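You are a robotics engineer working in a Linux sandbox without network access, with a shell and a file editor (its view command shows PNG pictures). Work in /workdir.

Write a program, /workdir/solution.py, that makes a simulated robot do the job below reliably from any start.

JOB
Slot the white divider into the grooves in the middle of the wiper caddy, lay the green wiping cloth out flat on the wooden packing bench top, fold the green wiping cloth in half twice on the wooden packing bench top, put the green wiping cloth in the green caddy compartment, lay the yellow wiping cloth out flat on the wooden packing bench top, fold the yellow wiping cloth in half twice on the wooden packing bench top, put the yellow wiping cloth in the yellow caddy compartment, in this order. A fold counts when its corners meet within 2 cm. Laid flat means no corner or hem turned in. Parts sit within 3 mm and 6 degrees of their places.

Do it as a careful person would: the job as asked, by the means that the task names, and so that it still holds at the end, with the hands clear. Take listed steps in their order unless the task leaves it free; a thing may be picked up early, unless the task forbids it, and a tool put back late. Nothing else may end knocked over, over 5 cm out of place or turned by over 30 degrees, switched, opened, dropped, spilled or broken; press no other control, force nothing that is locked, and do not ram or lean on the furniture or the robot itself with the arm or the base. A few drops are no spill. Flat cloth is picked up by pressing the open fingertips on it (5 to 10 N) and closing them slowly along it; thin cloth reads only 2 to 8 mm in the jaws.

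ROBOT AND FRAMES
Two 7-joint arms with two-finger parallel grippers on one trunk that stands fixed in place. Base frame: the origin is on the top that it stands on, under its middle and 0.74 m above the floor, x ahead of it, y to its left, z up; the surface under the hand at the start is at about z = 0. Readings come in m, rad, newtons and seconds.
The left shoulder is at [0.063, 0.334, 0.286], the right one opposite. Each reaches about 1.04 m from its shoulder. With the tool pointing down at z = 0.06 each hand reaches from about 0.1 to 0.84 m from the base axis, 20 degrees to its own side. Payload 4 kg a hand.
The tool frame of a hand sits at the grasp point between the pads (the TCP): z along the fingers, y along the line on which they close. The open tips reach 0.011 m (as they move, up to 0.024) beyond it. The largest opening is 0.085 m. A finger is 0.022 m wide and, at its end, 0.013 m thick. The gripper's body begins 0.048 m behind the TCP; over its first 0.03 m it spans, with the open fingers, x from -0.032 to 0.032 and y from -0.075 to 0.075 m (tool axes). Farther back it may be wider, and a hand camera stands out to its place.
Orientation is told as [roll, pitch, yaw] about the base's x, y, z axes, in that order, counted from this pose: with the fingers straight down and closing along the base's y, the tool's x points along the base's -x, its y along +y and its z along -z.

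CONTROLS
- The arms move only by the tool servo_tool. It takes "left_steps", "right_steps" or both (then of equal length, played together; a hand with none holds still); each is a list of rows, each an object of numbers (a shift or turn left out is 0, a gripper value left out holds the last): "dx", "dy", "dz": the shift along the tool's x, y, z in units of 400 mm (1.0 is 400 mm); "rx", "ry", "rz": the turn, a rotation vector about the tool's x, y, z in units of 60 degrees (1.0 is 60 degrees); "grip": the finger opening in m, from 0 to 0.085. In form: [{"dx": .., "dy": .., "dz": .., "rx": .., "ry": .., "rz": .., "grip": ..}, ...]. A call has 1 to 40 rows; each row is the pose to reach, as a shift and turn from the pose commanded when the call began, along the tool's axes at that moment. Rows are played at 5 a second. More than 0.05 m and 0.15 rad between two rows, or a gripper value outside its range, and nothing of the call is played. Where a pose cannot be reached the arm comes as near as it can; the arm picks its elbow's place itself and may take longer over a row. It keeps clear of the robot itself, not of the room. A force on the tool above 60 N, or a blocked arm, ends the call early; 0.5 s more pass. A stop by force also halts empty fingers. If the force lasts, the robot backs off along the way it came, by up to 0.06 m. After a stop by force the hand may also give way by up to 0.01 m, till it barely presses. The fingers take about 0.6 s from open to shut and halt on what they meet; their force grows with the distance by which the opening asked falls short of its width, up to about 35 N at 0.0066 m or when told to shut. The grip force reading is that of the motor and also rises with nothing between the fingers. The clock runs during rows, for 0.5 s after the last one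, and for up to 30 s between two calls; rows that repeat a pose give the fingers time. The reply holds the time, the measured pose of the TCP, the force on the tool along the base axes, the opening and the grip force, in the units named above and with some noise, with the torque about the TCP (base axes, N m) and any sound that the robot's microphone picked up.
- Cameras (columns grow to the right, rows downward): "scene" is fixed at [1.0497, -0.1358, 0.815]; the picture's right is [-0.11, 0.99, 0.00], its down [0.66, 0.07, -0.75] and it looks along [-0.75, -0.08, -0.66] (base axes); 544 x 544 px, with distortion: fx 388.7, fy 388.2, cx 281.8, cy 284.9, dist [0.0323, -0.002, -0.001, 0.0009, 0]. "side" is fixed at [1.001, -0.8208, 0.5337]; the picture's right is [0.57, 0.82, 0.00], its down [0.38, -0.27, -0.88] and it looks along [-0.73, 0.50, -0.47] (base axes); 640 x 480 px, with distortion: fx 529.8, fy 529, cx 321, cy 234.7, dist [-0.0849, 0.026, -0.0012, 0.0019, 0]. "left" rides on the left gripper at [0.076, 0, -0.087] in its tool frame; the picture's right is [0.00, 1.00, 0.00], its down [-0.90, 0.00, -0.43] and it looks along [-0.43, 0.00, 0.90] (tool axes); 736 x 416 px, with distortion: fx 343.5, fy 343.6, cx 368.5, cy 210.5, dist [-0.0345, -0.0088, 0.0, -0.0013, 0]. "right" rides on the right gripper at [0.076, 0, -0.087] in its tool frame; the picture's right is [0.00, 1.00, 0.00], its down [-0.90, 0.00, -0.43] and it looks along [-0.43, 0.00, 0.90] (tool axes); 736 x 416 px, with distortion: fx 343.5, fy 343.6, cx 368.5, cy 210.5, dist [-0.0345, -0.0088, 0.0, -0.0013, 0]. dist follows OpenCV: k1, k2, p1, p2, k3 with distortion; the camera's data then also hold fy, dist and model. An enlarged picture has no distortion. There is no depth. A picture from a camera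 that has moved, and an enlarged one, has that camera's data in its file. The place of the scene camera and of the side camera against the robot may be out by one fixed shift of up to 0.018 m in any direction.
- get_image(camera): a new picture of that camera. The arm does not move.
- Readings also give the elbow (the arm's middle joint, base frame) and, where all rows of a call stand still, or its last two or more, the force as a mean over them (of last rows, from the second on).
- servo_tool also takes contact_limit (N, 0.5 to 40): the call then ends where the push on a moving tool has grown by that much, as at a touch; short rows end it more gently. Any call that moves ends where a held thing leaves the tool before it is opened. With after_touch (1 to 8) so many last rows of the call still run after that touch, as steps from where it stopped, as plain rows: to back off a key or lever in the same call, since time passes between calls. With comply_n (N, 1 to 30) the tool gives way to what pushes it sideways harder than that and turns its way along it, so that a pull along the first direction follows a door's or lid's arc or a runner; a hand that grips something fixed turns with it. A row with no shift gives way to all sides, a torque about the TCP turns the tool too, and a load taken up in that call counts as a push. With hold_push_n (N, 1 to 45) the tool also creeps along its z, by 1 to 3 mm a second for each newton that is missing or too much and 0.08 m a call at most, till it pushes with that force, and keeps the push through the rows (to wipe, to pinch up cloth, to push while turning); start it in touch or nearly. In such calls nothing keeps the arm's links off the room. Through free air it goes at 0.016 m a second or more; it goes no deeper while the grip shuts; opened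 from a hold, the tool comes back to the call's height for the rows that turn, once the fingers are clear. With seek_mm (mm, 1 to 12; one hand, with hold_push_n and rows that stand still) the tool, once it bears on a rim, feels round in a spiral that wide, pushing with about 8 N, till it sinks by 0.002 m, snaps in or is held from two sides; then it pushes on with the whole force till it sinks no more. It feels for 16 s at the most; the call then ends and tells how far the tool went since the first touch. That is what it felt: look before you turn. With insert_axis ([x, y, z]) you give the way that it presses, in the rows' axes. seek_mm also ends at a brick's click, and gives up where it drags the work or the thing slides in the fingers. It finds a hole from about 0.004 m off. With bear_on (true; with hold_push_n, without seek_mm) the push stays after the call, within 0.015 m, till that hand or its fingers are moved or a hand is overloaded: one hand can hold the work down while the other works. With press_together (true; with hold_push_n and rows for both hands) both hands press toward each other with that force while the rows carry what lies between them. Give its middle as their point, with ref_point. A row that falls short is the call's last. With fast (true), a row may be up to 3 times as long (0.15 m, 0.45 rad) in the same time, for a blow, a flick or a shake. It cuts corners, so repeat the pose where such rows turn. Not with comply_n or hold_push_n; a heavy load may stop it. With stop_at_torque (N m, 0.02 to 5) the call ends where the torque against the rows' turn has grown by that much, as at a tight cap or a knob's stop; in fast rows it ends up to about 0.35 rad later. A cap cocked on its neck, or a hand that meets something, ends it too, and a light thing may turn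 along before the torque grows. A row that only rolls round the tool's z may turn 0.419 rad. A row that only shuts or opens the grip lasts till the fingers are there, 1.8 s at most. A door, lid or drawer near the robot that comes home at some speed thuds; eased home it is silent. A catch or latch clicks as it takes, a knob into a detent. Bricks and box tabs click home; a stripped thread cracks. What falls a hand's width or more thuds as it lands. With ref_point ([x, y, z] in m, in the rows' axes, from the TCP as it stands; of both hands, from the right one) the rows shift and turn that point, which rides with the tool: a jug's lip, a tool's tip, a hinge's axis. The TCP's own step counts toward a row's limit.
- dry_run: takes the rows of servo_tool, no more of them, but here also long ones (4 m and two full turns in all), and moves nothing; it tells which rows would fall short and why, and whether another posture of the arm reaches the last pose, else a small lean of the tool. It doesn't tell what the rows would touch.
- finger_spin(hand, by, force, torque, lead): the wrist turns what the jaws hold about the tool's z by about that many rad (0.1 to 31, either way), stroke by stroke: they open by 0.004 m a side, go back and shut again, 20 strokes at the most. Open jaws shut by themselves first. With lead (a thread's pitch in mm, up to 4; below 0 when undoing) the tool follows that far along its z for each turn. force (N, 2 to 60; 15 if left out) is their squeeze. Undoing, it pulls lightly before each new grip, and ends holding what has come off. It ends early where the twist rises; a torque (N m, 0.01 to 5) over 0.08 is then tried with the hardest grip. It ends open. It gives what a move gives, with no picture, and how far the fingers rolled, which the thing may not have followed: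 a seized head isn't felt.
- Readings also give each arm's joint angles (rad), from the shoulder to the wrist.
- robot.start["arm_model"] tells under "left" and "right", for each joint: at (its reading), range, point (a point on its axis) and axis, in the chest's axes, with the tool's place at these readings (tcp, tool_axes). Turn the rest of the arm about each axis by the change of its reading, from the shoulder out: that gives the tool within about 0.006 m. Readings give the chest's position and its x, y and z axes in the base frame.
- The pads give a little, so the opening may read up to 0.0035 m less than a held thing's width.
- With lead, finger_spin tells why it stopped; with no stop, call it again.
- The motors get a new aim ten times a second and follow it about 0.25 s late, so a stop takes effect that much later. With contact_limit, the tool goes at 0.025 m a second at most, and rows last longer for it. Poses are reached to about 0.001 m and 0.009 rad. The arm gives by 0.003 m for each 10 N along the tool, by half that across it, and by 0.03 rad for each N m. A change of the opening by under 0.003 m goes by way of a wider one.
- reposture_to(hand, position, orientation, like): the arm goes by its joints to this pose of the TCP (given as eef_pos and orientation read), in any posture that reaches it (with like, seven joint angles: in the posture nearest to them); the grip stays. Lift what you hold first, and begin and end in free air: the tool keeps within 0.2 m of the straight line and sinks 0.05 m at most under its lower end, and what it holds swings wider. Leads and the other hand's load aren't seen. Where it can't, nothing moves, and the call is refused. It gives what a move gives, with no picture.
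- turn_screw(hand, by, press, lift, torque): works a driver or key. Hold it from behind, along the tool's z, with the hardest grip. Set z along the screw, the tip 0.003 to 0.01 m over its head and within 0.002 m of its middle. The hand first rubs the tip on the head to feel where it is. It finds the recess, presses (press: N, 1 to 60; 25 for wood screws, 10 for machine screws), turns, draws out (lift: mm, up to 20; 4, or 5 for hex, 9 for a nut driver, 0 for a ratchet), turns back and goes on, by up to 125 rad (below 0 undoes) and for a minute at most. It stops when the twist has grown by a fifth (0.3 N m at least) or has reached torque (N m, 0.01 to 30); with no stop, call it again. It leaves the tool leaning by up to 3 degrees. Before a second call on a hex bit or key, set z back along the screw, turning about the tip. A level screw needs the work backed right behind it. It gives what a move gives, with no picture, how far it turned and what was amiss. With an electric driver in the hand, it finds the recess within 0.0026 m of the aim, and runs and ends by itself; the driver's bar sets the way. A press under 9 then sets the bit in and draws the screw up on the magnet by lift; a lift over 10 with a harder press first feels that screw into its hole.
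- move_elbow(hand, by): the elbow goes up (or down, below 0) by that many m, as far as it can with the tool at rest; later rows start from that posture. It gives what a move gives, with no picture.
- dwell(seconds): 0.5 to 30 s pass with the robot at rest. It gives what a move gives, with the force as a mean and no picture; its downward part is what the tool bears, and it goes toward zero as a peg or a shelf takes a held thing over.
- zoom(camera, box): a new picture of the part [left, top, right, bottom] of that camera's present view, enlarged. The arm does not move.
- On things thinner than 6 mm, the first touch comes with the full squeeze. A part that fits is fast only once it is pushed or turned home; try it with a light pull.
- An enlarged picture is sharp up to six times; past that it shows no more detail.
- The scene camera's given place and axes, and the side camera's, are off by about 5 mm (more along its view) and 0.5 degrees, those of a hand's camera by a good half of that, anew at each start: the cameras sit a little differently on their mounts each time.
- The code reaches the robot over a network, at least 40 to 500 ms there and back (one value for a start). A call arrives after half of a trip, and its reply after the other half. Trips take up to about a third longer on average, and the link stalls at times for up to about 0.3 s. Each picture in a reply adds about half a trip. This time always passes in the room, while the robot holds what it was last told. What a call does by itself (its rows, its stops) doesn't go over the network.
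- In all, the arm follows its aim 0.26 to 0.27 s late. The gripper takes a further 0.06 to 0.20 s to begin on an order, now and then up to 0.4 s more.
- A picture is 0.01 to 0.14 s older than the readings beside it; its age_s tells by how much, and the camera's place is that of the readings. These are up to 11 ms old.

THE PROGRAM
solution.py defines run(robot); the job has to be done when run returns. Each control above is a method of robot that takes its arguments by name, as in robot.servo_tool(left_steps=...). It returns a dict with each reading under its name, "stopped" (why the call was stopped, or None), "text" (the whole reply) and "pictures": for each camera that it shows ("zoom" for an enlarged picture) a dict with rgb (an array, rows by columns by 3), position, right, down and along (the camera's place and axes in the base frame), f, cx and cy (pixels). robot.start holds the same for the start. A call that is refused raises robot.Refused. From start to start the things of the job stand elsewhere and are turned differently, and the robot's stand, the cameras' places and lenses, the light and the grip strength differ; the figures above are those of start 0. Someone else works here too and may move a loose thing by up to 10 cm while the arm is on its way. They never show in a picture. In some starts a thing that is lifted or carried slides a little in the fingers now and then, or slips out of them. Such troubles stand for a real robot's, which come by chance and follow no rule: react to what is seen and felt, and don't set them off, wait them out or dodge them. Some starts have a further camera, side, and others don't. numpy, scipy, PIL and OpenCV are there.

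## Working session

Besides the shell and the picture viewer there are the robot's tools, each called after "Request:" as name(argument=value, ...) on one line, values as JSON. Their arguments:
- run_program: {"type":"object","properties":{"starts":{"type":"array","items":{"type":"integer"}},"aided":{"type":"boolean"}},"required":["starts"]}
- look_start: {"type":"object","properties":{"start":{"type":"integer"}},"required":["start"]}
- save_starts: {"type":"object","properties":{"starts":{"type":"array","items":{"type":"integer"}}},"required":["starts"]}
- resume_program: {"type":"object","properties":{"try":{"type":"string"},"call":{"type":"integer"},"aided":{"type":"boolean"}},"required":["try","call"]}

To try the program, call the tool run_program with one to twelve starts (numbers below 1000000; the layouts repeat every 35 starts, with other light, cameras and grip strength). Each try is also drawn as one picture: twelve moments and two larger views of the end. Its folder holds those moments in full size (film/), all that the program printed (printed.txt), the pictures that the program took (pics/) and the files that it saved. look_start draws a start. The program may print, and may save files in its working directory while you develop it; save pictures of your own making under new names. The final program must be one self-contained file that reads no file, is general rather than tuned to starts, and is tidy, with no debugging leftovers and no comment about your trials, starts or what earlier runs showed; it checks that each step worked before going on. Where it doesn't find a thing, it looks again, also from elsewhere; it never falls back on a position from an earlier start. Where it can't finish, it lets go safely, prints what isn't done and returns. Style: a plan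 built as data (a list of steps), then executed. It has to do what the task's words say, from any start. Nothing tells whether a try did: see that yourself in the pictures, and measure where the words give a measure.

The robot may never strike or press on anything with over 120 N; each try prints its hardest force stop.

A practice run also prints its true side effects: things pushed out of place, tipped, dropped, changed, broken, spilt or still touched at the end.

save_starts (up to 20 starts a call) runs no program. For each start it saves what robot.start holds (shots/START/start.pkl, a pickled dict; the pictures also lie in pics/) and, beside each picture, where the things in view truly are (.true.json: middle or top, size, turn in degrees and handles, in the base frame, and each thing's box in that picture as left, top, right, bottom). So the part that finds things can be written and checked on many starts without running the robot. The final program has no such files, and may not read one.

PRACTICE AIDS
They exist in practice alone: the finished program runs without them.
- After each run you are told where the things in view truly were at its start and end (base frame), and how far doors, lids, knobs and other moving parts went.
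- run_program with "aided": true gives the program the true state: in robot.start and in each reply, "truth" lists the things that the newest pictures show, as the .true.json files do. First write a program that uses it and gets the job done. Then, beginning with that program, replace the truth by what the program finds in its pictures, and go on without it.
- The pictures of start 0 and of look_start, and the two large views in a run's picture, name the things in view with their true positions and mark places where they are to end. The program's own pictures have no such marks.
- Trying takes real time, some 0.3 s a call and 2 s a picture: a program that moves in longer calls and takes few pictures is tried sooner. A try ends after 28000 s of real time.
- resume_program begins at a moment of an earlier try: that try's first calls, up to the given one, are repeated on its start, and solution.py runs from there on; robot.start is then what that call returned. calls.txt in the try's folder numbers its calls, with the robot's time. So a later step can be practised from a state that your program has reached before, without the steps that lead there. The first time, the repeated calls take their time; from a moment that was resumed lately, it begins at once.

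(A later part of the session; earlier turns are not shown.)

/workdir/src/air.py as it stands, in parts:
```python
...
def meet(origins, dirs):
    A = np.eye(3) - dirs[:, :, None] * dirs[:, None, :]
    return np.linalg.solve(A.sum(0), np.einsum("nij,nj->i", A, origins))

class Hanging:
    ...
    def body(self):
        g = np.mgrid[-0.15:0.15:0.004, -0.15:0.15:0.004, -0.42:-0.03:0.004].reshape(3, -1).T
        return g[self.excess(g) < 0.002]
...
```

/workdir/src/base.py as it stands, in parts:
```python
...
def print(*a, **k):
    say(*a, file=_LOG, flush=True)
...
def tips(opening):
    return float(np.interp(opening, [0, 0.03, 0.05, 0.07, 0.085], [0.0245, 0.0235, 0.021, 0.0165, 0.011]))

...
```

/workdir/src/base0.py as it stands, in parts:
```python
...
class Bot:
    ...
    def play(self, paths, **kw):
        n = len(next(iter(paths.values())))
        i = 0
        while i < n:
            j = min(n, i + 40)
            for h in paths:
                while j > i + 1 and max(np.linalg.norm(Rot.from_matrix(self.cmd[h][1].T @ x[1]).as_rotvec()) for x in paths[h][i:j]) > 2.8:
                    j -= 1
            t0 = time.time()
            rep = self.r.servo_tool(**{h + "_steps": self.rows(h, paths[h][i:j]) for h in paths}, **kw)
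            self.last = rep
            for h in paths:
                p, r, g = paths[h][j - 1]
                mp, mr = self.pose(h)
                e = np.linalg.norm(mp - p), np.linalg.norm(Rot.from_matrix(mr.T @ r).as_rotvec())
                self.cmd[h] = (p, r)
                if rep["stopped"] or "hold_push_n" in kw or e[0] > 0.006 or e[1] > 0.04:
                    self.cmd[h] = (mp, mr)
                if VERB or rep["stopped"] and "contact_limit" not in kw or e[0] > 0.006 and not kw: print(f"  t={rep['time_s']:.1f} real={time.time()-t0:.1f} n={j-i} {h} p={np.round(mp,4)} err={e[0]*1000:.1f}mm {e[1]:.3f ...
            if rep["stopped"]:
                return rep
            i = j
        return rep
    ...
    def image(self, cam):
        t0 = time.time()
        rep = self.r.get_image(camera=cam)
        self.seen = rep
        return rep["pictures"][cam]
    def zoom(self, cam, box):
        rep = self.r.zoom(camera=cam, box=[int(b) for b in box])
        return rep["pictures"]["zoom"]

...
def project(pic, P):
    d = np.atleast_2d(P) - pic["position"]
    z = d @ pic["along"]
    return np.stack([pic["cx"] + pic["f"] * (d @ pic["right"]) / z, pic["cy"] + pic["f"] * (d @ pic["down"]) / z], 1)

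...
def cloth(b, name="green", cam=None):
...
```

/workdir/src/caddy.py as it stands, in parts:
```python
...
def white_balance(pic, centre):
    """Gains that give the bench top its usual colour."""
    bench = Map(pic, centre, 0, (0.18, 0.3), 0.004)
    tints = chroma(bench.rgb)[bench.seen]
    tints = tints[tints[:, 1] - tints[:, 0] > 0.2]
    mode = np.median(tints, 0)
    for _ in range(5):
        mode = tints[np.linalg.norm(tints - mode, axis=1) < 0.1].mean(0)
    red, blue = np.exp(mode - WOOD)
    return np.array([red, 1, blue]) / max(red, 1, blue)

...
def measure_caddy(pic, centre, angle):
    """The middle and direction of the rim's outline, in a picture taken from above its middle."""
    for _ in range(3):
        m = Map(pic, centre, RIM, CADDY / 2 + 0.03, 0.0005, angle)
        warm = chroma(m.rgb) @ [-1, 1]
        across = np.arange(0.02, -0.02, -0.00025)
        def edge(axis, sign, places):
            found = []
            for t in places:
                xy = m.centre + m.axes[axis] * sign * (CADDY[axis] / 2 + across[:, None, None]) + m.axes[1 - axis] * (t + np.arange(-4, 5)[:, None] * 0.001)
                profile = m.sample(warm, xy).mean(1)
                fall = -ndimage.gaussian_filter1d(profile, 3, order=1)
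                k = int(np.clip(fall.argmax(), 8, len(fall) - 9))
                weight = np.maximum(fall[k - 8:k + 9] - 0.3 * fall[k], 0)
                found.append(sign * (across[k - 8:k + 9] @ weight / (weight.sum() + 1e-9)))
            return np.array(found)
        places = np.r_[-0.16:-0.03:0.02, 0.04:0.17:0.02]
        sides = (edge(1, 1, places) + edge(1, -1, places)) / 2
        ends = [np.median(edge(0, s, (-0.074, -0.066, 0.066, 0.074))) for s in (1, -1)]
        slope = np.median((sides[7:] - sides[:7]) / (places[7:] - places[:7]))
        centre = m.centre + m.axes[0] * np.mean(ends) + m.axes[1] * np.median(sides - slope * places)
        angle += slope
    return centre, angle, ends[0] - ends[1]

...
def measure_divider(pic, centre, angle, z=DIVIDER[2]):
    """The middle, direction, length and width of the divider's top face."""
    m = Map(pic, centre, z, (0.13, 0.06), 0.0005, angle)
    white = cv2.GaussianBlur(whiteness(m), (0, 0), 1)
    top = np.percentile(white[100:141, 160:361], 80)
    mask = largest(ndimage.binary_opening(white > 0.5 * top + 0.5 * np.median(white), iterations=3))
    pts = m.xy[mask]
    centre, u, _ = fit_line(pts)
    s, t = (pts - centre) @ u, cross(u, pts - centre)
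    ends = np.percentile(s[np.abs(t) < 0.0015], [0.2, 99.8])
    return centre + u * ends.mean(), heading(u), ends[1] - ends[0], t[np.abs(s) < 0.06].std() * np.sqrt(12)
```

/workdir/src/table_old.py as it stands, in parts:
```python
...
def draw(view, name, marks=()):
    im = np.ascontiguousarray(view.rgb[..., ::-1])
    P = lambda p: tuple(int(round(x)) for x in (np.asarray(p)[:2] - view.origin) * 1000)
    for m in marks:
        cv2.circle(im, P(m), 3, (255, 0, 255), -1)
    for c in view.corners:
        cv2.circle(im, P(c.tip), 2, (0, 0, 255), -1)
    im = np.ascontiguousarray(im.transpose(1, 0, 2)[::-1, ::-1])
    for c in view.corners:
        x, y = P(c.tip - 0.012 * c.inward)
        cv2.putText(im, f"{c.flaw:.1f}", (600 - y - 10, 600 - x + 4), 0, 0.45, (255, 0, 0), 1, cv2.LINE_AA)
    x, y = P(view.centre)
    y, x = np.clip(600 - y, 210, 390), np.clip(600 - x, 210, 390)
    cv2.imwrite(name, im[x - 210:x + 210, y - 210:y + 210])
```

View /workdir/view/a.png

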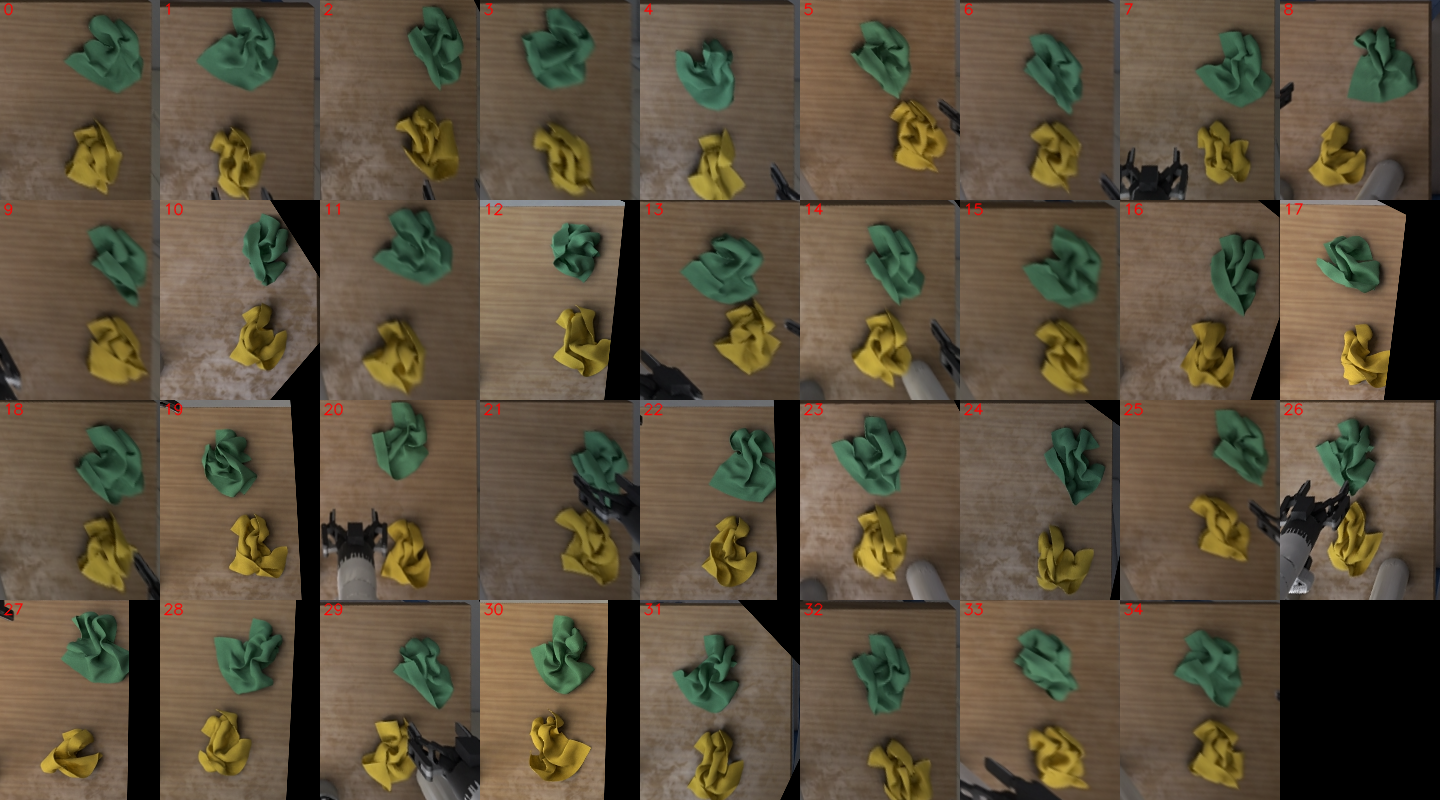

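```bash
cd /workdir; mkdir -p old; mv src/exp*.py src/base0.py src/table_old.py old/; cp src/*.py old/; rm src/*.py
cat > src/a_core.py <<'E'
"""Slots the divider into the wiper caddy, then lays out, folds and stows the green and the yellow cloth."""
import cv2
import numpy as np
from scipy import ndimage
from scipy.spatial.transform import Rotation as Rot

HANDS = ("left", "right")
SHOULDER = {"left": np.array([0.06, 0.33, 0.286]), "right": np.array([0.06, -0.33, 0.286])}
FINGERS_DOWN = np.diag([-1.0, 1.0, -1.0])
UP = np.array([0.0, 0.0, 1.0])
TIP = 0.024                                    # shut fingertips beyond the TCP
WRIST = 0.31 + TIP                             # wrist joint behind the fingertips
CAMERA = np.array([0.076, 0.0, -0.087 - TIP])  # hand camera from the fingertips, tool axes
WIDE = 0.085
EMPTY = 0.0007                                 # shut jaws that read less hold nothing

CADDY = np.array([0.372, 0.186])
RIM = 0.04
DIVIDER = np.array([0.178, 0.016, 0.036])
SIDE = 0.27                                    # of a cloth
WOOD = np.array([-0.19, 0.25])                 # chroma of the bench top


class Trouble(Exception):
    """A step did not work out."""


# ---------------------------------------------------------------- geometry

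def unit(v):
    return np.asarray(v, float) / max(np.linalg.norm(v), 1e-12)


def distance(a, b):
    return float(np.linalg.norm(np.asarray(a) - b))


def heading(v):
    return float(np.arctan2(v[1], v[0]))


def along(angle):
    return np.array([np.cos(angle), np.sin(angle)])


def at(xy, z=0.0):
    return np.array([xy[0], xy[1], z], float)


def wrap(angle, period=2 * np.pi):
    return (angle + period / 2) % period - period / 2


def cross(a, b):
    return a[..., 0] * b[..., 1] - a[..., 1] * b[..., 0]


def turned(angle):
    return Rot.from_rotvec([0, 0, angle]).as_matrix()


def bearing(hand, p):
    return heading(np.asarray(p)[:2] - SHOULDER[hand][:2])


class Pose:
    """The place of the shut fingertips. They point down, are turned by yaw, then lean toward `lean` by its length."""

    def __init__(self, p, yaw, lean=(0.0, 0.0)):
        self.p, self.yaw, self.lean = np.array(p, float), float(yaw), np.array(lean, float)
        self.R = Rot.from_rotvec([self.lean[1], -self.lean[0], 0]).as_matrix() @ turned(self.yaw) @ FINGERS_DOWN
        self.tcp = self.p - TIP * self.R[:, 2]

    @staticmethod
    def of(tcp, R, near):
        lean = unit(R[:2, 2]) * np.arccos(np.clip(-R[2, 2], -1, 1))
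        upright = Rot.from_rotvec([-lean[1], lean[0], 0]).as_matrix() @ R @ FINGERS_DOWN
        return Pose(tcp + TIP * R[:, 2], near + wrap(heading(upright[:, 0]) - near), lean)

    def to(self, p):
        return Pose(p, self.yaw, self.lean)

    def by(self, shift):
        return self.to(self.p + shift)

    def mix(self, other, s):
        return Pose(*(a + s * (b - a) for a, b in ((self.p, other.p), (self.yaw, other.yaw), (self.lean, other.lean))))

    def angle_to(self, other):
        return float(Rot.from_matrix(self.R.T @ other.R).magnitude())


def stretch(hand, pose):
    """How far the wrist is from the shoulder."""
    return distance(pose.p - WRIST * pose.R[:, 2], SHOULDER[hand])


def within_reach(hand, pose):
    """The pose, leaned out or in just so far that the wrist is in the arm's range."""
    out = along(bearing(hand, pose.p))
    for extra in sorted(np.arange(-1.2, 1.2, 0.02), key=abs):
        trial = Pose(pose.p, pose.yaw, pose.lean + extra * out)
        if 0.265 < stretch(hand, trial) < 0.71:
            return trial
    return pose


def jaw_yaw(hand, p, closing, near=None):
    """Of the two yaws that close the jaws along that heading, the one that suits the wrist."""
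    near = bearing(hand, p) + np.pi if near is None else near
    return near + wrap(closing + np.pi / 2 - near, np.pi)


def shortfall(opening):
    """How far open fingertips stay behind shut ones."""
    return float(np.interp(opening, [0, 0.03, 0.05, 0.07, 0.085], [0, 0.0005, 0.003, 0.0075, 0.013]))


def overhead(hand, xy, height, facing):
    """The pose that has the hand's camera at that height over xy, the top of its picture toward `facing`."""
    pose = Pose(at(xy, height), facing + np.pi, along(facing) * 0.24)
    return within_reach(hand, pose.by(-pose.R @ CAMERA))


def hand_outline(pose, opening):
    """The outermost points of fingers, gripper body and camera."""
    sizes = ((0.011, opening / 2 + 0.013, 0), (0.018, opening / 2 + 0.025, -0.04), (0.032, 0.075, -0.072))
    points = [(a * x, b * y, z) for x, y, z in sizes for a in (1, -1) for b in (1, -1)]
    points += [CAMERA + (0.02, b * 0.03, 0.015) for b in (1, -1)]
    return pose.p + np.array(points) @ pose.R.T


# ---------------------------------------------------------------- the robot

class Bot:
    """Moves the hands by poses in the base frame and takes corrected pictures."""

    def __init__(self, robot):
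        self.robot, self.last = robot, robot.start
        self.aim, self.gains, self.bias = {}, {}, {}
        self.shut = set()
        for hand in HANDS:
            self.aim[hand] = self.pose(hand)

    def pose(self, hand):
        tcp = np.array(self.last[hand + "_eef_pos"], float)
        R = Rot.from_euler("xyz", self.last[hand + "_orientation"]).as_matrix() @ FINGERS_DOWN
        q = self.last[hand + "_joint angles"]
        roll = (q[6] + q[4] * np.cos(q[5])) * (1 if hand == "right" else -1)
        return Pose.of(tcp, R, self.aim[hand].yaw if hand in self.aim else bearing(hand, tcp) + np.pi + roll)

    def gap(self, hand):
        return self.last[hand + "_finger_gap"]

    def holds(self, *hands):
        return all(hand in self.shut and self.gap(hand) > EMPTY for hand in hands)

    def rows(self, hand, path):
        start, rows = self.aim[hand], []
        for pose, opening in path:
            shift = start.R.T @ (pose.tcp - start.tcp) / 0.4
            turn = Rot.from_matrix(start.R.T @ pose.R).as_rotvec() / np.radians(60)
            rows.append(dict(zip(("dx", "dy", "dz", "rx", "ry", "rz"), map(float, (*shift, *turn)))))
            if opening is not None:
                rows[-1]["grip"] = float(np.clip(opening, 0, WIDE))
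        return rows

    def play(self, paths, **options):
        """Plays lists of (pose, opening), one for each hand. Tells whether a touch that was asked for ended them."""
        first, count = 0, len(next(iter(paths.values())))
        while first < count:
            end = first + 1
            while end < min(count, first + 40) and all(self.aim[h].angle_to(paths[h][end][0]) < 2.9 for h in paths):
                end += 1
            steps = {h + "_steps": self.rows(h, paths[h][first:end]) for h in paths}
            self.last = self.robot.servo_tool(**steps, **options)
            stopped, short = self.last["stopped"], False
            for hand in paths:
                (goal, opening), got = paths[hand][end - 1], self.pose(hand)
                miss, twist = distance(got.p, goal.p), got.angle_to(goal)
                on_track = not stopped and "hold_push_n" not in options and miss < 0.006 and twist < 0.04
                self.aim[hand] = goal if on_track else got
                short |= not options and (miss > 0.025 or twist > 0.2)
                if opening is not None:
                    (self.shut.discard if opening else self.shut.add)(hand)
                if (stopped and "contact_limit" not in options) or (not options and (miss > 0.012 or twist > 0.08)):  # dev
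                    note(self, f"  !{hand} p={r3(got.p)} miss={miss:.3f} {twist:.2f} f={self.last[hand + '_ft_force']} gap={self.gap(hand)} q={np.round(self.last[hand + '_joint angles'], 2).tolist()} {stopped}")  # dev
            if stopped and "contact_limit" in options and "left the tool" not in stopped:
                return True
            if stopped or short:
                raise Trouble(stopped or "an arm fell short of its pose")
            first = end
        return False

    def move(self, *legs, step=0.044, hold=0, **options):
        """Goes straight from leg to leg. A leg maps hands to a pose, or to a pose and an opening."""
        now = {h: self.aim[h] for h in HANDS if any(h in leg for leg in legs)}
        paths = {h: [] for h in now}
        for leg in legs:
            goals = {h: leg.get(h, now[h]) for h in now}
            goals = {h: g if isinstance(g, tuple) else (g, None) for h, g in goals.items()}
            n = 1
            for h, (goal, _) in goals.items():
                turn = np.hypot(goal.yaw - now[h].yaw, distance(goal.lean, now[h].lean))
                n = max(n, int(np.ceil(max(distance(goal.p, now[h].p) / step, turn / 0.14))))
            while any(now[h].mix(g, k / n).angle_to(now[h].mix(g, (k + 1) / n)) > 0.145
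                      for h, (g, _) in goals.items() for k in range(n)):
                n += 1
            for h, (goal, opening) in goals.items():
                paths[h] += [(now[h].mix(goal, (k + 1) / n), opening) for k in range(n)]
                now[h] = goal
        return self.play({h: path + path[-1:] * hold for h, path in paths.items()}, **options)

    def grip(self, opening, *hands):
        self.move({h: (self.aim[h], opening) for h in hands})

    def rise(self, height, *hands):
        self.move({h: within_reach(h, self.aim[h].by(UP * max(height - self.aim[h].p[2], 0))) for h in hands})

    def picture(self, camera, box=None):
        if box is None:
            pic = self.robot.get_image(camera=camera)["pictures"][camera]
        else:
            pic = self.robot.zoom(camera=camera, box=box)["pictures"]["zoom"]
        return {**pic, "rgb": (pic["rgb"] * self.gains.get(camera, 1)).astype(np.uint8),
                "position": pic["position"] - self.bias.get(camera, np.zeros(3)) @ camera_axes(pic)}

    def calibrate(self, camera, pic, error):
        """Takes up a level error in what that picture showed."""
        self.bias[camera] = self.bias.get(camera, 0) + camera_axes(pic) @ at(error)


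E
cat > src/b_vision.py <<'E'
# ---------------------------------------------------------------- pictures

def camera_axes(pic):
    return np.array([pic[k] for k in ("right", "down", "along")])


def project(pic, points):
    x, y, depth = np.moveaxis((np.asarray(points, float) - pic["position"]) @ camera_axes(pic).T, -1, 0)
    x, y = x / np.maximum(depth, 1e-3), y / np.maximum(depth, 1e-3)
    k1, k2, p1, p2, k3 = pic.get("dist", np.zeros(5))
    r2 = np.minimum(x * x + y * y, 2.5)
    k = 1 + r2 * (k1 + r2 * (k2 + r2 * k3))
    x, y = x * k + 2 * p1 * x * y + p2 * (r2 + 2 * x * x), y * k + p1 * (r2 + 2 * y * y) + 2 * p2 * x * y
    return np.stack([pic["cx"] + pic["f"] * x, pic["cy"] + pic.get("fy", pic["f"]) * y], -1)


def rays(pic, pixels):
    K = np.array([[pic["f"], 0, pic["cx"]], [0, pic.get("fy", pic["f"]), pic["cy"]], [0, 0, 1]])
    flat = cv2.undistortPoints(np.array(pixels, float).reshape(-1, 1, 2), K, np.array(pic.get("dist", np.zeros(5)), float))
    out = flat[:, 0] @ camera_axes(pic)[:2] + pic["along"]
    return out / np.linalg.norm(out, axis=1, keepdims=True)


def chroma(rgb):
    r, g, b = np.moveaxis(np.log(rgb.astype(np.float32) + 4), -1, 0)
    return np.stack([g - r, g - b], -1)


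def warmth(rgb):
    return chroma(rgb) @ [-1, 1]


def colour_mask(rgb, colour):
    over_red, over_blue = np.moveaxis(chroma(cv2.GaussianBlur(rgb, (0, 0), 0.7)), -1, 0)
    if colour == "green":
        return (over_red > 0.172) & (over_blue > 0.05)
    return (over_blue > 0.595) & (over_red > -0.55) & (over_red < 0.12)


def largest(mask):
    labels, n = ndimage.label(mask)
    return labels == 1 + np.argmax(np.bincount(labels.ravel())[1:]) if n else mask


def outline_of(mask, place=lambda cells: cells, step=1.0):
    """The anticlockwise outline of a mask, in points that are one step apart."""
    c = max(cv2.findContours(mask.astype(np.uint8), cv2.RETR_EXTERNAL, cv2.CHAIN_APPROX_NONE)[0], key=len)[:, 0]
    c = place(ndimage.gaussian_filter1d(c.astype(float), 1.0, axis=0, mode="wrap"))
    c = c if cross(c, np.roll(c, -1, 0)).sum() > 0 else c[::-1]
    c = np.vstack([c, c[:1]])
    s = np.r_[0, np.cumsum(np.linalg.norm(np.diff(c, axis=0), axis=1))]
    return np.stack([np.interp(np.arange(0, s[-1], step), s, column) for column in c.T], 1)


def vertices(outline, span, least):
    """Where an outline turns left by more than `least` within `span` points, and how far it turns there."""
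    a, b = outline - np.roll(outline, span, 0), np.roll(outline, -span, 0) - outline
    turn = np.arctan2(cross(a, b), (a * b).sum(1))
    found = np.nonzero((turn == ndimage.maximum_filter1d(turn, 2 * span + 1, mode="wrap")) & (turn > least))[0]
    return found, turn[found]


def fit_line(points):
    """The middle, the direction from first to last, and the scatter."""
    middle = points.mean(0)
    u = np.linalg.svd(points - middle, full_matrices=False)[2][0]
    u = u if u @ (points[-1] - points[0]) > 0 else -u
    return middle, u, float(np.sqrt(np.mean(cross(points - middle, u) ** 2)))


class Map:
    """A picture redrawn as a map of a level plane. Its columns count along `angle`, its rows a quarter turn left."""

    def __init__(self, pic, centre, z, half, step=0.001, angle=0.0):
        self.centre, self.step = np.array(centre[:2], float), step
        self.axes = np.array([along(angle), along(angle + np.pi / 2)])
        self.middle = np.round(np.broadcast_to(half, 2) / step)
        self.xy = self.place(np.stack(np.meshgrid(*(np.arange(2 * n + 1) for n in self.middle)), -1))
        u = project(pic, np.dstack([self.xy, np.full(self.xy.shape[:2], z)])).astype(np.float32)
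        self.seen = ((u > 1) & (u < np.array(pic["rgb"].shape[1::-1]) - 2)).all(-1)
        self.rgb = cv2.remap(pic["rgb"], u[..., 0], u[..., 1], cv2.INTER_LINEAR)

    def place(self, cells):
        return self.centre + (cells - self.middle) * self.step @ self.axes

    def sample(self, image, xy):
        cells = (np.asarray(xy) - self.centre) @ self.axes.T / self.step + self.middle
        return ndimage.map_coordinates(image.astype(np.float32), [cells[..., 1], cells[..., 0]], order=1, mode="nearest")

    def mean(self, image, size, shift=(0, 0)):
        """For each cell, the mean of the image over a box of that size that lies that far from the cell."""
        box = cv2.blur(image.astype(np.float32), tuple(int(round(s / self.step)) | 1 for s in size))
        return ndimage.shift(box, -np.round(np.array(shift[::-1]) / self.step), order=0)


def best_match(pic, centre, z, half, score):
    """The best (value, place, angle) of a score that is worked out on maps turned every way."""
    found = []
    for angle in np.radians(np.arange(-90, 90, 5)):
        m = Map(pic, centre, z, half, 0.003, angle)
        values = score(m)
        cell = np.unravel_index(values.argmax(), values.shape)
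        found.append((float(values[cell]), m.xy[cell], angle))
    return max(found, key=lambda f: f[0])


# ---------------------------------------------------------------- bench, caddy and divider

def white_balance(pic, centre):
    """Gains that give the bench top its usual colour."""
    m = Map(pic, centre, 0, (0.18, 0.3), 0.004)
    tints = chroma(m.rgb)[m.seen & (warmth(m.rgb) > 0.2)]
    mode = np.median(tints, 0)
    for _ in range(5):
        mode = tints[np.linalg.norm(tints - mode, axis=1) < 0.1].mean(0)
    red, blue = np.exp(mode - WOOD)
    return np.array([red, 1, blue]) / max(red, 1, blue)


def front_edge(pic, near):
    """The x at which the bench top ends, ahead of that place."""
    m = Map(pic, near + [0.1, 0], 0, (0.15, 0.025))
    profile = np.median(warmth(m.rgb) * m.seen, 0)
    return m.xy[0, np.nonzero(profile > 0.5 * np.percentile(profile, 75))[0][-1], 0]


def caddy_score(m):
    wood = (np.linalg.norm(chroma(cv2.blur(m.rgb, (3, 3))) - WOOD, axis=-1) < 0.15) & m.seen
    inside = m.mean(m.seen & ~wood, CADDY - 0.02)
    flanks = [m.mean(wood, (CADDY[0], 0.012), (0, s * (CADDY[1] / 2 + 0.02))) for s in (1, -1)]
    ends = [m.mean(wood, (0.009, CADDY[1]), (s * (CADDY[0] / 2 + 0.012), 0)) for s in (1, -1)]
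    return inside * (0.7 * np.minimum(*flanks) + 0.15 * sum(ends))


def measure_caddy(pic, centre, angle):
    """The middle and direction of the rim's outline, in a picture taken from above its middle."""
    across = np.arange(0.02, -0.02, -0.00025)
    places = np.r_[-0.16:-0.03:0.02, 0.04:0.17:0.02]

    def edge(m, axis, sign, where):
        warm, found = warmth(m.rgb), []
        for t in where:
            xy = (m.centre + m.axes[axis] * sign * (CADDY[axis] / 2 + across[:, None, None])
                  + m.axes[1 - axis] * (t + np.arange(-4, 5)[:, None] * 0.001))
            fall = -ndimage.gaussian_filter1d(m.sample(warm, xy).mean(1), 3, order=1)
            k = int(np.clip(fall.argmax(), 8, len(fall) - 9))
            weight = np.maximum(fall[k - 8:k + 9] - 0.3 * fall[k], 0)
            found.append(sign * (across[k - 8:k + 9] @ weight / (weight.sum() + 1e-9)))
        return np.array(found)

    for _ in range(3):
        m = Map(pic, centre, RIM, CADDY / 2 + 0.03, 0.0005, angle)
        sides = (edge(m, 1, 1, places) + edge(m, 1, -1, places)) / 2
        ends = [np.median(edge(m, 0, s, (-0.074, -0.066, 0.066, 0.074))) for s in (1, -1)]
        slope = np.median((sides[7:] - sides[:7]) / (places[7:] - places[:7]))
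        centre = m.centre + m.axes[0] * np.mean(ends) + m.axes[1] * np.median(sides - slope * places)
        angle += slope
    return centre, angle


def label_side(pic, centre, angle, colour):
    """+1 or -1: the half of the caddy, along its direction, whose floor has a label of that colour."""
    m = Map(pic, centre, 0.004, CADDY / 2 - 0.015, 0.002, angle)
    side = np.sign((m.xy[colour_mask(m.rgb, colour)] - centre) @ m.axes[0]).sum()
    if abs(side) < 50:
        raise Trouble(f"the {colour} compartment was not found")
    return np.sign(side)


def whiteness(m):
    return m.rgb.min(-1).astype(np.float32) * m.seen


def divider_score(m):
    white = whiteness(m)
    lift = m.mean(white, (0.03, 0.008)) - np.maximum(*(m.mean(white, (0.03, 0.009), (0, s)) for s in (-0.036, 0.036)))
    parts = [m.mean(lift, (0, 0), (s, 0)) for s in (-0.06, -0.03, 0, 0.03, 0.06)]
    beyond = np.maximum(*(m.mean(lift, (0, 0), (s, 0)) for s in (-0.125, 0.125)))
    return (np.min(parts, 0) + np.mean(parts, 0) - np.maximum(beyond, 0)) / 2


def measure_divider(pic, centre, angle, z=DIVIDER[2]):
    """The middle, direction, length and width of the divider's top face."""
    m = Map(pic, centre, z, (0.13, 0.06), 0.0005, angle)
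    white = cv2.GaussianBlur(whiteness(m), (0, 0), 1)
    top = np.percentile(white[100:141, 160:361], 80)
    points = m.xy[largest(ndimage.binary_opening(white > (top + np.median(white)) / 2, iterations=3))]
    if len(points) < 500:
        return centre, angle, 0.0, 0.0
    centre, u, _ = fit_line(points)
    s, t = (points - centre) @ u, cross(u, points - centre)
    ends = np.percentile(s[np.abs(t) <= max(0.0015, np.percentile(np.abs(t), 5))], [0.2, 99.8])
    return centre + u * ends.mean(), heading(u), ends[1] - ends[0], t[np.abs(s) < 0.06].std() * np.sqrt(12)


# ---------------------------------------------------------------- cloth

def spot_cloth(pic, centre, colour):
    """Roughly where that cloth lies, or None."""
    m = Map(pic, centre, 0.01, (0.36, 0.6), 0.004)
    mask = largest(ndimage.binary_opening(colour_mask(m.rgb, colour) & m.seen))
    return m.xy[mask].mean(0) if mask.sum() * m.step ** 2 > 0.005 else None


class Corner:
    """A point of a cloth's outline, the edges that leave it, and how unlike a flat corner it looks."""

    def __init__(self, cloth, index):
        (a, back, wavy_a), (b, ahead, wavy_b) = (
            fit_line(cloth.outline[(index + s * np.arange(4, 40)) % len(cloth.outline)]) for s in (-1, 1))
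        tip = a + back * cross(b - a, ahead) / (cross(back, ahead) + 1e-12)
        blunt = distance(tip, cloth.outline[index])
        self.index, self.back, self.ahead = index, back, ahead
        self.tip = tip if blunt < 0.008 else cloth.outline[index]
        s, t = np.mgrid[0.005:0.045:0.002, 0.005:0.045:0.002]
        rough = cloth.map.sample(cloth.shade, self.tip + s[..., None] * back + t[..., None] * ahead).std()
        skew = abs(np.degrees(np.arccos(np.clip(back @ ahead, -1, 1))) - 90)
        self.flaw = skew / 12 + (wavy_a + wavy_b) / 0.0015 + min(blunt, 0.02) / 0.005 + rough / 0.05


class Lying:
    """A cloth seen from above."""

    def __init__(self, pic, colour, centre, z):
        m = self.map = Map(pic, centre, z, 0.3)
        self.mask = ndimage.binary_fill_holes(largest(ndimage.binary_opening(colour_mask(m.rgb, colour) & m.seen)))
        self.area = self.mask.sum() * m.step ** 2
        self.found = self.area > 0.005
        if not self.found:
            return
        self.whole = not (self.mask & ~ndimage.binary_erosion(m.seen, iterations=3)).any()
        self.centre = m.xy[self.mask].mean(0)
        self.outline = outline_of(self.mask, m.place, m.step)
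        self.shade = cv2.GaussianBlur(np.log(m.rgb[..., 1].astype(np.float32) + 4), (0, 0), 1.5)
        self.corners = sorted((Corner(self, i) for i in vertices(self.outline, 8, 0.6)[0]), key=lambda c: c.flaw)
        wood = (warmth(cv2.blur(m.rgb, (5, 5))) > 0.1) & ~colour_mask(m.rgb, "yellow")
        self.room = ndimage.distance_transform_edt(ndimage.binary_closing(wood | self.mask, iterations=3)) * m.step

    def room_at(self, xy):
        """How far the nearest thing is that is neither bench top nor this cloth."""
        return float(self.map.sample(self.room, [xy])[0])

    def hems(self):
        """(flaw, corner, corner) for the corners that have one whole hem between them, best first."""
        found = []
        for a in self.corners:
            for b in self.corners:
                span, way_round = distance(a.tip, b.tip), (b.index - a.index) % len(self.outline) * self.map.step
                if 0.8 * SIDE < span < 1.08 * SIDE and way_round < 1.25 * SIDE:
                    u = unit(b.tip - a.tip)
                    skew = np.arccos(np.clip([a.ahead @ u, -b.back @ u], -1, 1)).sum()
                    found.append((max(a.flaw, b.flaw) + skew / 0.4 + abs(span - SIDE) / 0.02, a, b))
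        return sorted(found, key=lambda f: f[0])

    def box(self):
        """The middle, the axes (the first one nearest to x) and the size of the rectangle that the outline follows."""
        angle = wrap(np.radians(cv2.minAreaRect(self.outline.astype(np.float32))[2]), np.pi / 2)
        axes = np.array([along(angle), along(angle + np.pi / 2)])
        low, high = np.percentile(self.outline @ axes.T, [8, 92], axis=0)
        return (low + high) / 2 @ axes, axes, high - low

    def misfit(self):
        """How far the outline strays from that rectangle, and how far it stays from the rectangle's corners."""
        centre, axes, size = self.box()
        points = (self.outline - centre) @ axes.T
        stray = np.abs((np.abs(points) - size / 2).max(1)).max()
        return stray, max(np.linalg.norm(points - size / 2 * (a, b), axis=1).min() for a in (1, -1) for b in (1, -1))

    def relief(self):
        """The strongest shading by creases and lumps."""
        inner = ndimage.binary_erosion(self.mask, iterations=6).astype(np.float32)
        level = cv2.GaussianBlur(self.shade * inner, (0, 0), 20) / (cv2.GaussianBlur(inner, (0, 0), 20) + 1e-6)
        return float(np.percentile(np.abs(self.shade - level)[inner > 0], 99.8))


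def relative_to(pic, holder):
    """The picture with its camera told relative to the hand that holds the cloth."""
    back = turned(-holder.yaw)
    return {**pic, "position": back @ (pic["position"] - holder.p), **{k: back @ pic[k] for k in ("right", "down", "along")}}


def nearest_point(origins, ways):
    across = np.eye(3) - ways[:, :, None] * ways[:, None, :]
    return np.linalg.solve(across.sum(0), np.einsum("nij,nj->i", across, origins))


class Hanging:
    """The shape of a hanging cloth relative to the hand that holds it, from its silhouettes as that hand turns."""

    def __init__(self, views, colour):
        self.views, self.outside, self.tips = [], [], []
        below = np.mgrid[-0.03:0.031:0.01, -0.03:0.031:0.01, -0.14:-0.04:0.01].reshape(3, -1).T
        for view in views:
            labels, n = ndimage.label(colour_mask(view["rgb"], colour))
            votes = np.bincount(ndimage.map_coordinates(labels, project(view, below).T[::-1], order=0), minlength=n + 1)
            if not votes[1:].any():
                continue
            mask = ndimage.binary_fill_holes(labels == 1 + votes[1:].argmax())
            outline = outline_of(mask)
            index, turn = vertices(outline, 7, np.radians(35))
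            inside = (outline[index, 1] > 6) & (outline[index, 1] < len(mask) - 6)
            if inside.any():
                self.views.append(view)
                self.outside.append(ndimage.distance_transform_edt(~mask))
                self.tips.append((rays(view, outline[index[inside]]), turn[inside]))
        if len(self.views) < 5:
            raise Trouble("the cloth is not hanging from the hand")
        grid = np.mgrid[-0.15:0.15:0.004, -0.15:0.15:0.004, -0.42:-0.03:0.004].reshape(3, -1).T
        self.body = grid[self.excess(grid) < 0.002]
        self.drop = -self.body[:, 2].min(initial=0)

    def excess(self, points):
        """How far points lie outside all silhouettes but one."""
        out = []
        for view, outside in zip(self.views, self.outside):
            pixels = ndimage.map_coordinates(outside, project(view, points).T[::-1], order=1, mode="nearest")
            out.append(pixels * ((points - view["position"]) @ view["along"]) / view["f"])
        return np.sort(out, 0)[-2]

    def corners(self, tolerance=0.006):
        """(place, sharpness) of the points that several silhouettes agree on."""
        origins = np.array([v["position"] for v in self.views])
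        facing = [unit(v["along"][:2]) for v in self.views]
        pairs = [(i, j) for i in range(len(origins)) for j in range(i) if abs(facing[i] @ facing[j]) < 0.95]
        found = []
        for guess in (nearest_point(origins[[i, j]], np.array([a, b]))
                      for i, j in pairs for a in self.tips[i][0] for b in self.tips[j][0]):
            misses = [np.linalg.norm(np.cross(guess - o, ways), axis=1) for o, (ways, _) in zip(origins, self.tips)]
            used = [(k, int(m.argmin())) for k, m in enumerate(misses) if m.min() < tolerance]
            if len(used) < 2:
                continue
            point = nearest_point(origins[[k for k, _ in used]], np.array([self.tips[k][0][n] for k, n in used]))
            if point[2] < -0.06 and self.excess(point[None])[0] < 0.008:
                found.append((point, sum(self.tips[k][1][n] * (1 - misses[k][n] / tolerance / 2) for k, n in used), set(used)))
        kept, taken = [], set()
        for point, sharp, used in sorted(found, key=lambda f: -f[1]):
            if len(used - taken) >= 2 and all(distance(point, other) > 0.012 for other, _ in kept):
                kept.append((point, sharp * len(used - taken) / len(used)))
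                taken |= used
        return kept

    def way_in(self, point):
        """(crowding, heading): the level way on which open jaws come at that point with the least else about."""
        level = (self.body[:, 2] > point[2] - 0.004) & (self.body[:, 2] < point[2] + 0.03)
        near, found = self.body[level, :2] - point[:2], []
        for angle in np.radians(np.arange(0, 360, 10)):
            ahead, aside = near @ along(angle), near @ along(angle + np.pi / 2)
            swept = (ahead < 0.026) & (np.abs(aside) < 0.05)
            in_the_way = np.sum((aside[swept] / 0.02) ** 2) + 6 * np.sum(ahead[swept] < -0.004)
            found.append(((in_the_way + 20) / (np.sum(swept & (ahead > 0) & (np.abs(aside) < 0.012)) + 1), angle))
        return min(found)


E
cat > src/z_dev.py <<'E'


_LOG = open("log.txt", "a")
_N = [0]
def r3(x):
    return np.round(np.array(x, float), 3).tolist()
def note(bot, *a):
    print(f"[{bot.last['time_s']:.0f}]", *a, file=_LOG, flush=True)
def keep(im, tag):
    _N[0] += 1
    cv2.imwrite(f"v{_N[0]:02d}_{tag}.png", im)
    return _N[0]
def draw(bot, view, tag):
    m = view.map
    im = np.ascontiguousarray(m.rgb[..., ::-1].transpose(1, 0, 2)[::-1, ::-1])
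    P = lambda p: tuple(int(round(300 - x * 1000)) for x in (np.asarray(p)[:2] - m.centre)[::-1])
    for c in view.corners[:5]:
        cv2.circle(im, P(c.tip), 2, (0, 0, 255), -1)
        x, y = P(c.tip - 0.016 * unit(c.back + c.ahead))
        cv2.putText(im, f"{c.flaw:.1f}", (x - 14, y + 5), 0, 0.6, (255, 0, 0), 1, cv2.LINE_AA)
    x, y = np.clip(P(view.centre), 200, 400)
    n = keep(im[y - 200:y + 200, x - 200:x + 200], tag)
    note(bot, f"look {n} {tag} area {view.area / SIDE ** 2:.3f} at {r3(view.centre)} flaws {np.round([c.flaw for c in view.corners[:4]], 1).tolist()} hems {np.round([h[0] for h in view.hems()[:4]], 1).tolist()} box {r3(view.box()[2])} misfit {r3(view.misfit())} relief {view.relief():.2f}")
def snap(bot, tag, point, half=0.22, cam=None):
    cam = cam or ("side" if "side" in bot.robot.start["pictures"] else "scene")
    pic = bot.robot.start["pictures"][cam]
    u = project(pic, point); r = half * pic["f"] / distance(point, pic["position"])
    H, W = pic["rgb"].shape[:2]
    u = np.clip(u, r, [W - r, H - r])
    keep(cv2.resize(bot.picture(cam, [int(v) for v in (*(u - r), *(u + r))])["rgb"][..., ::-1], (400, 400)), tag)
E
```

```text
(no output)
```

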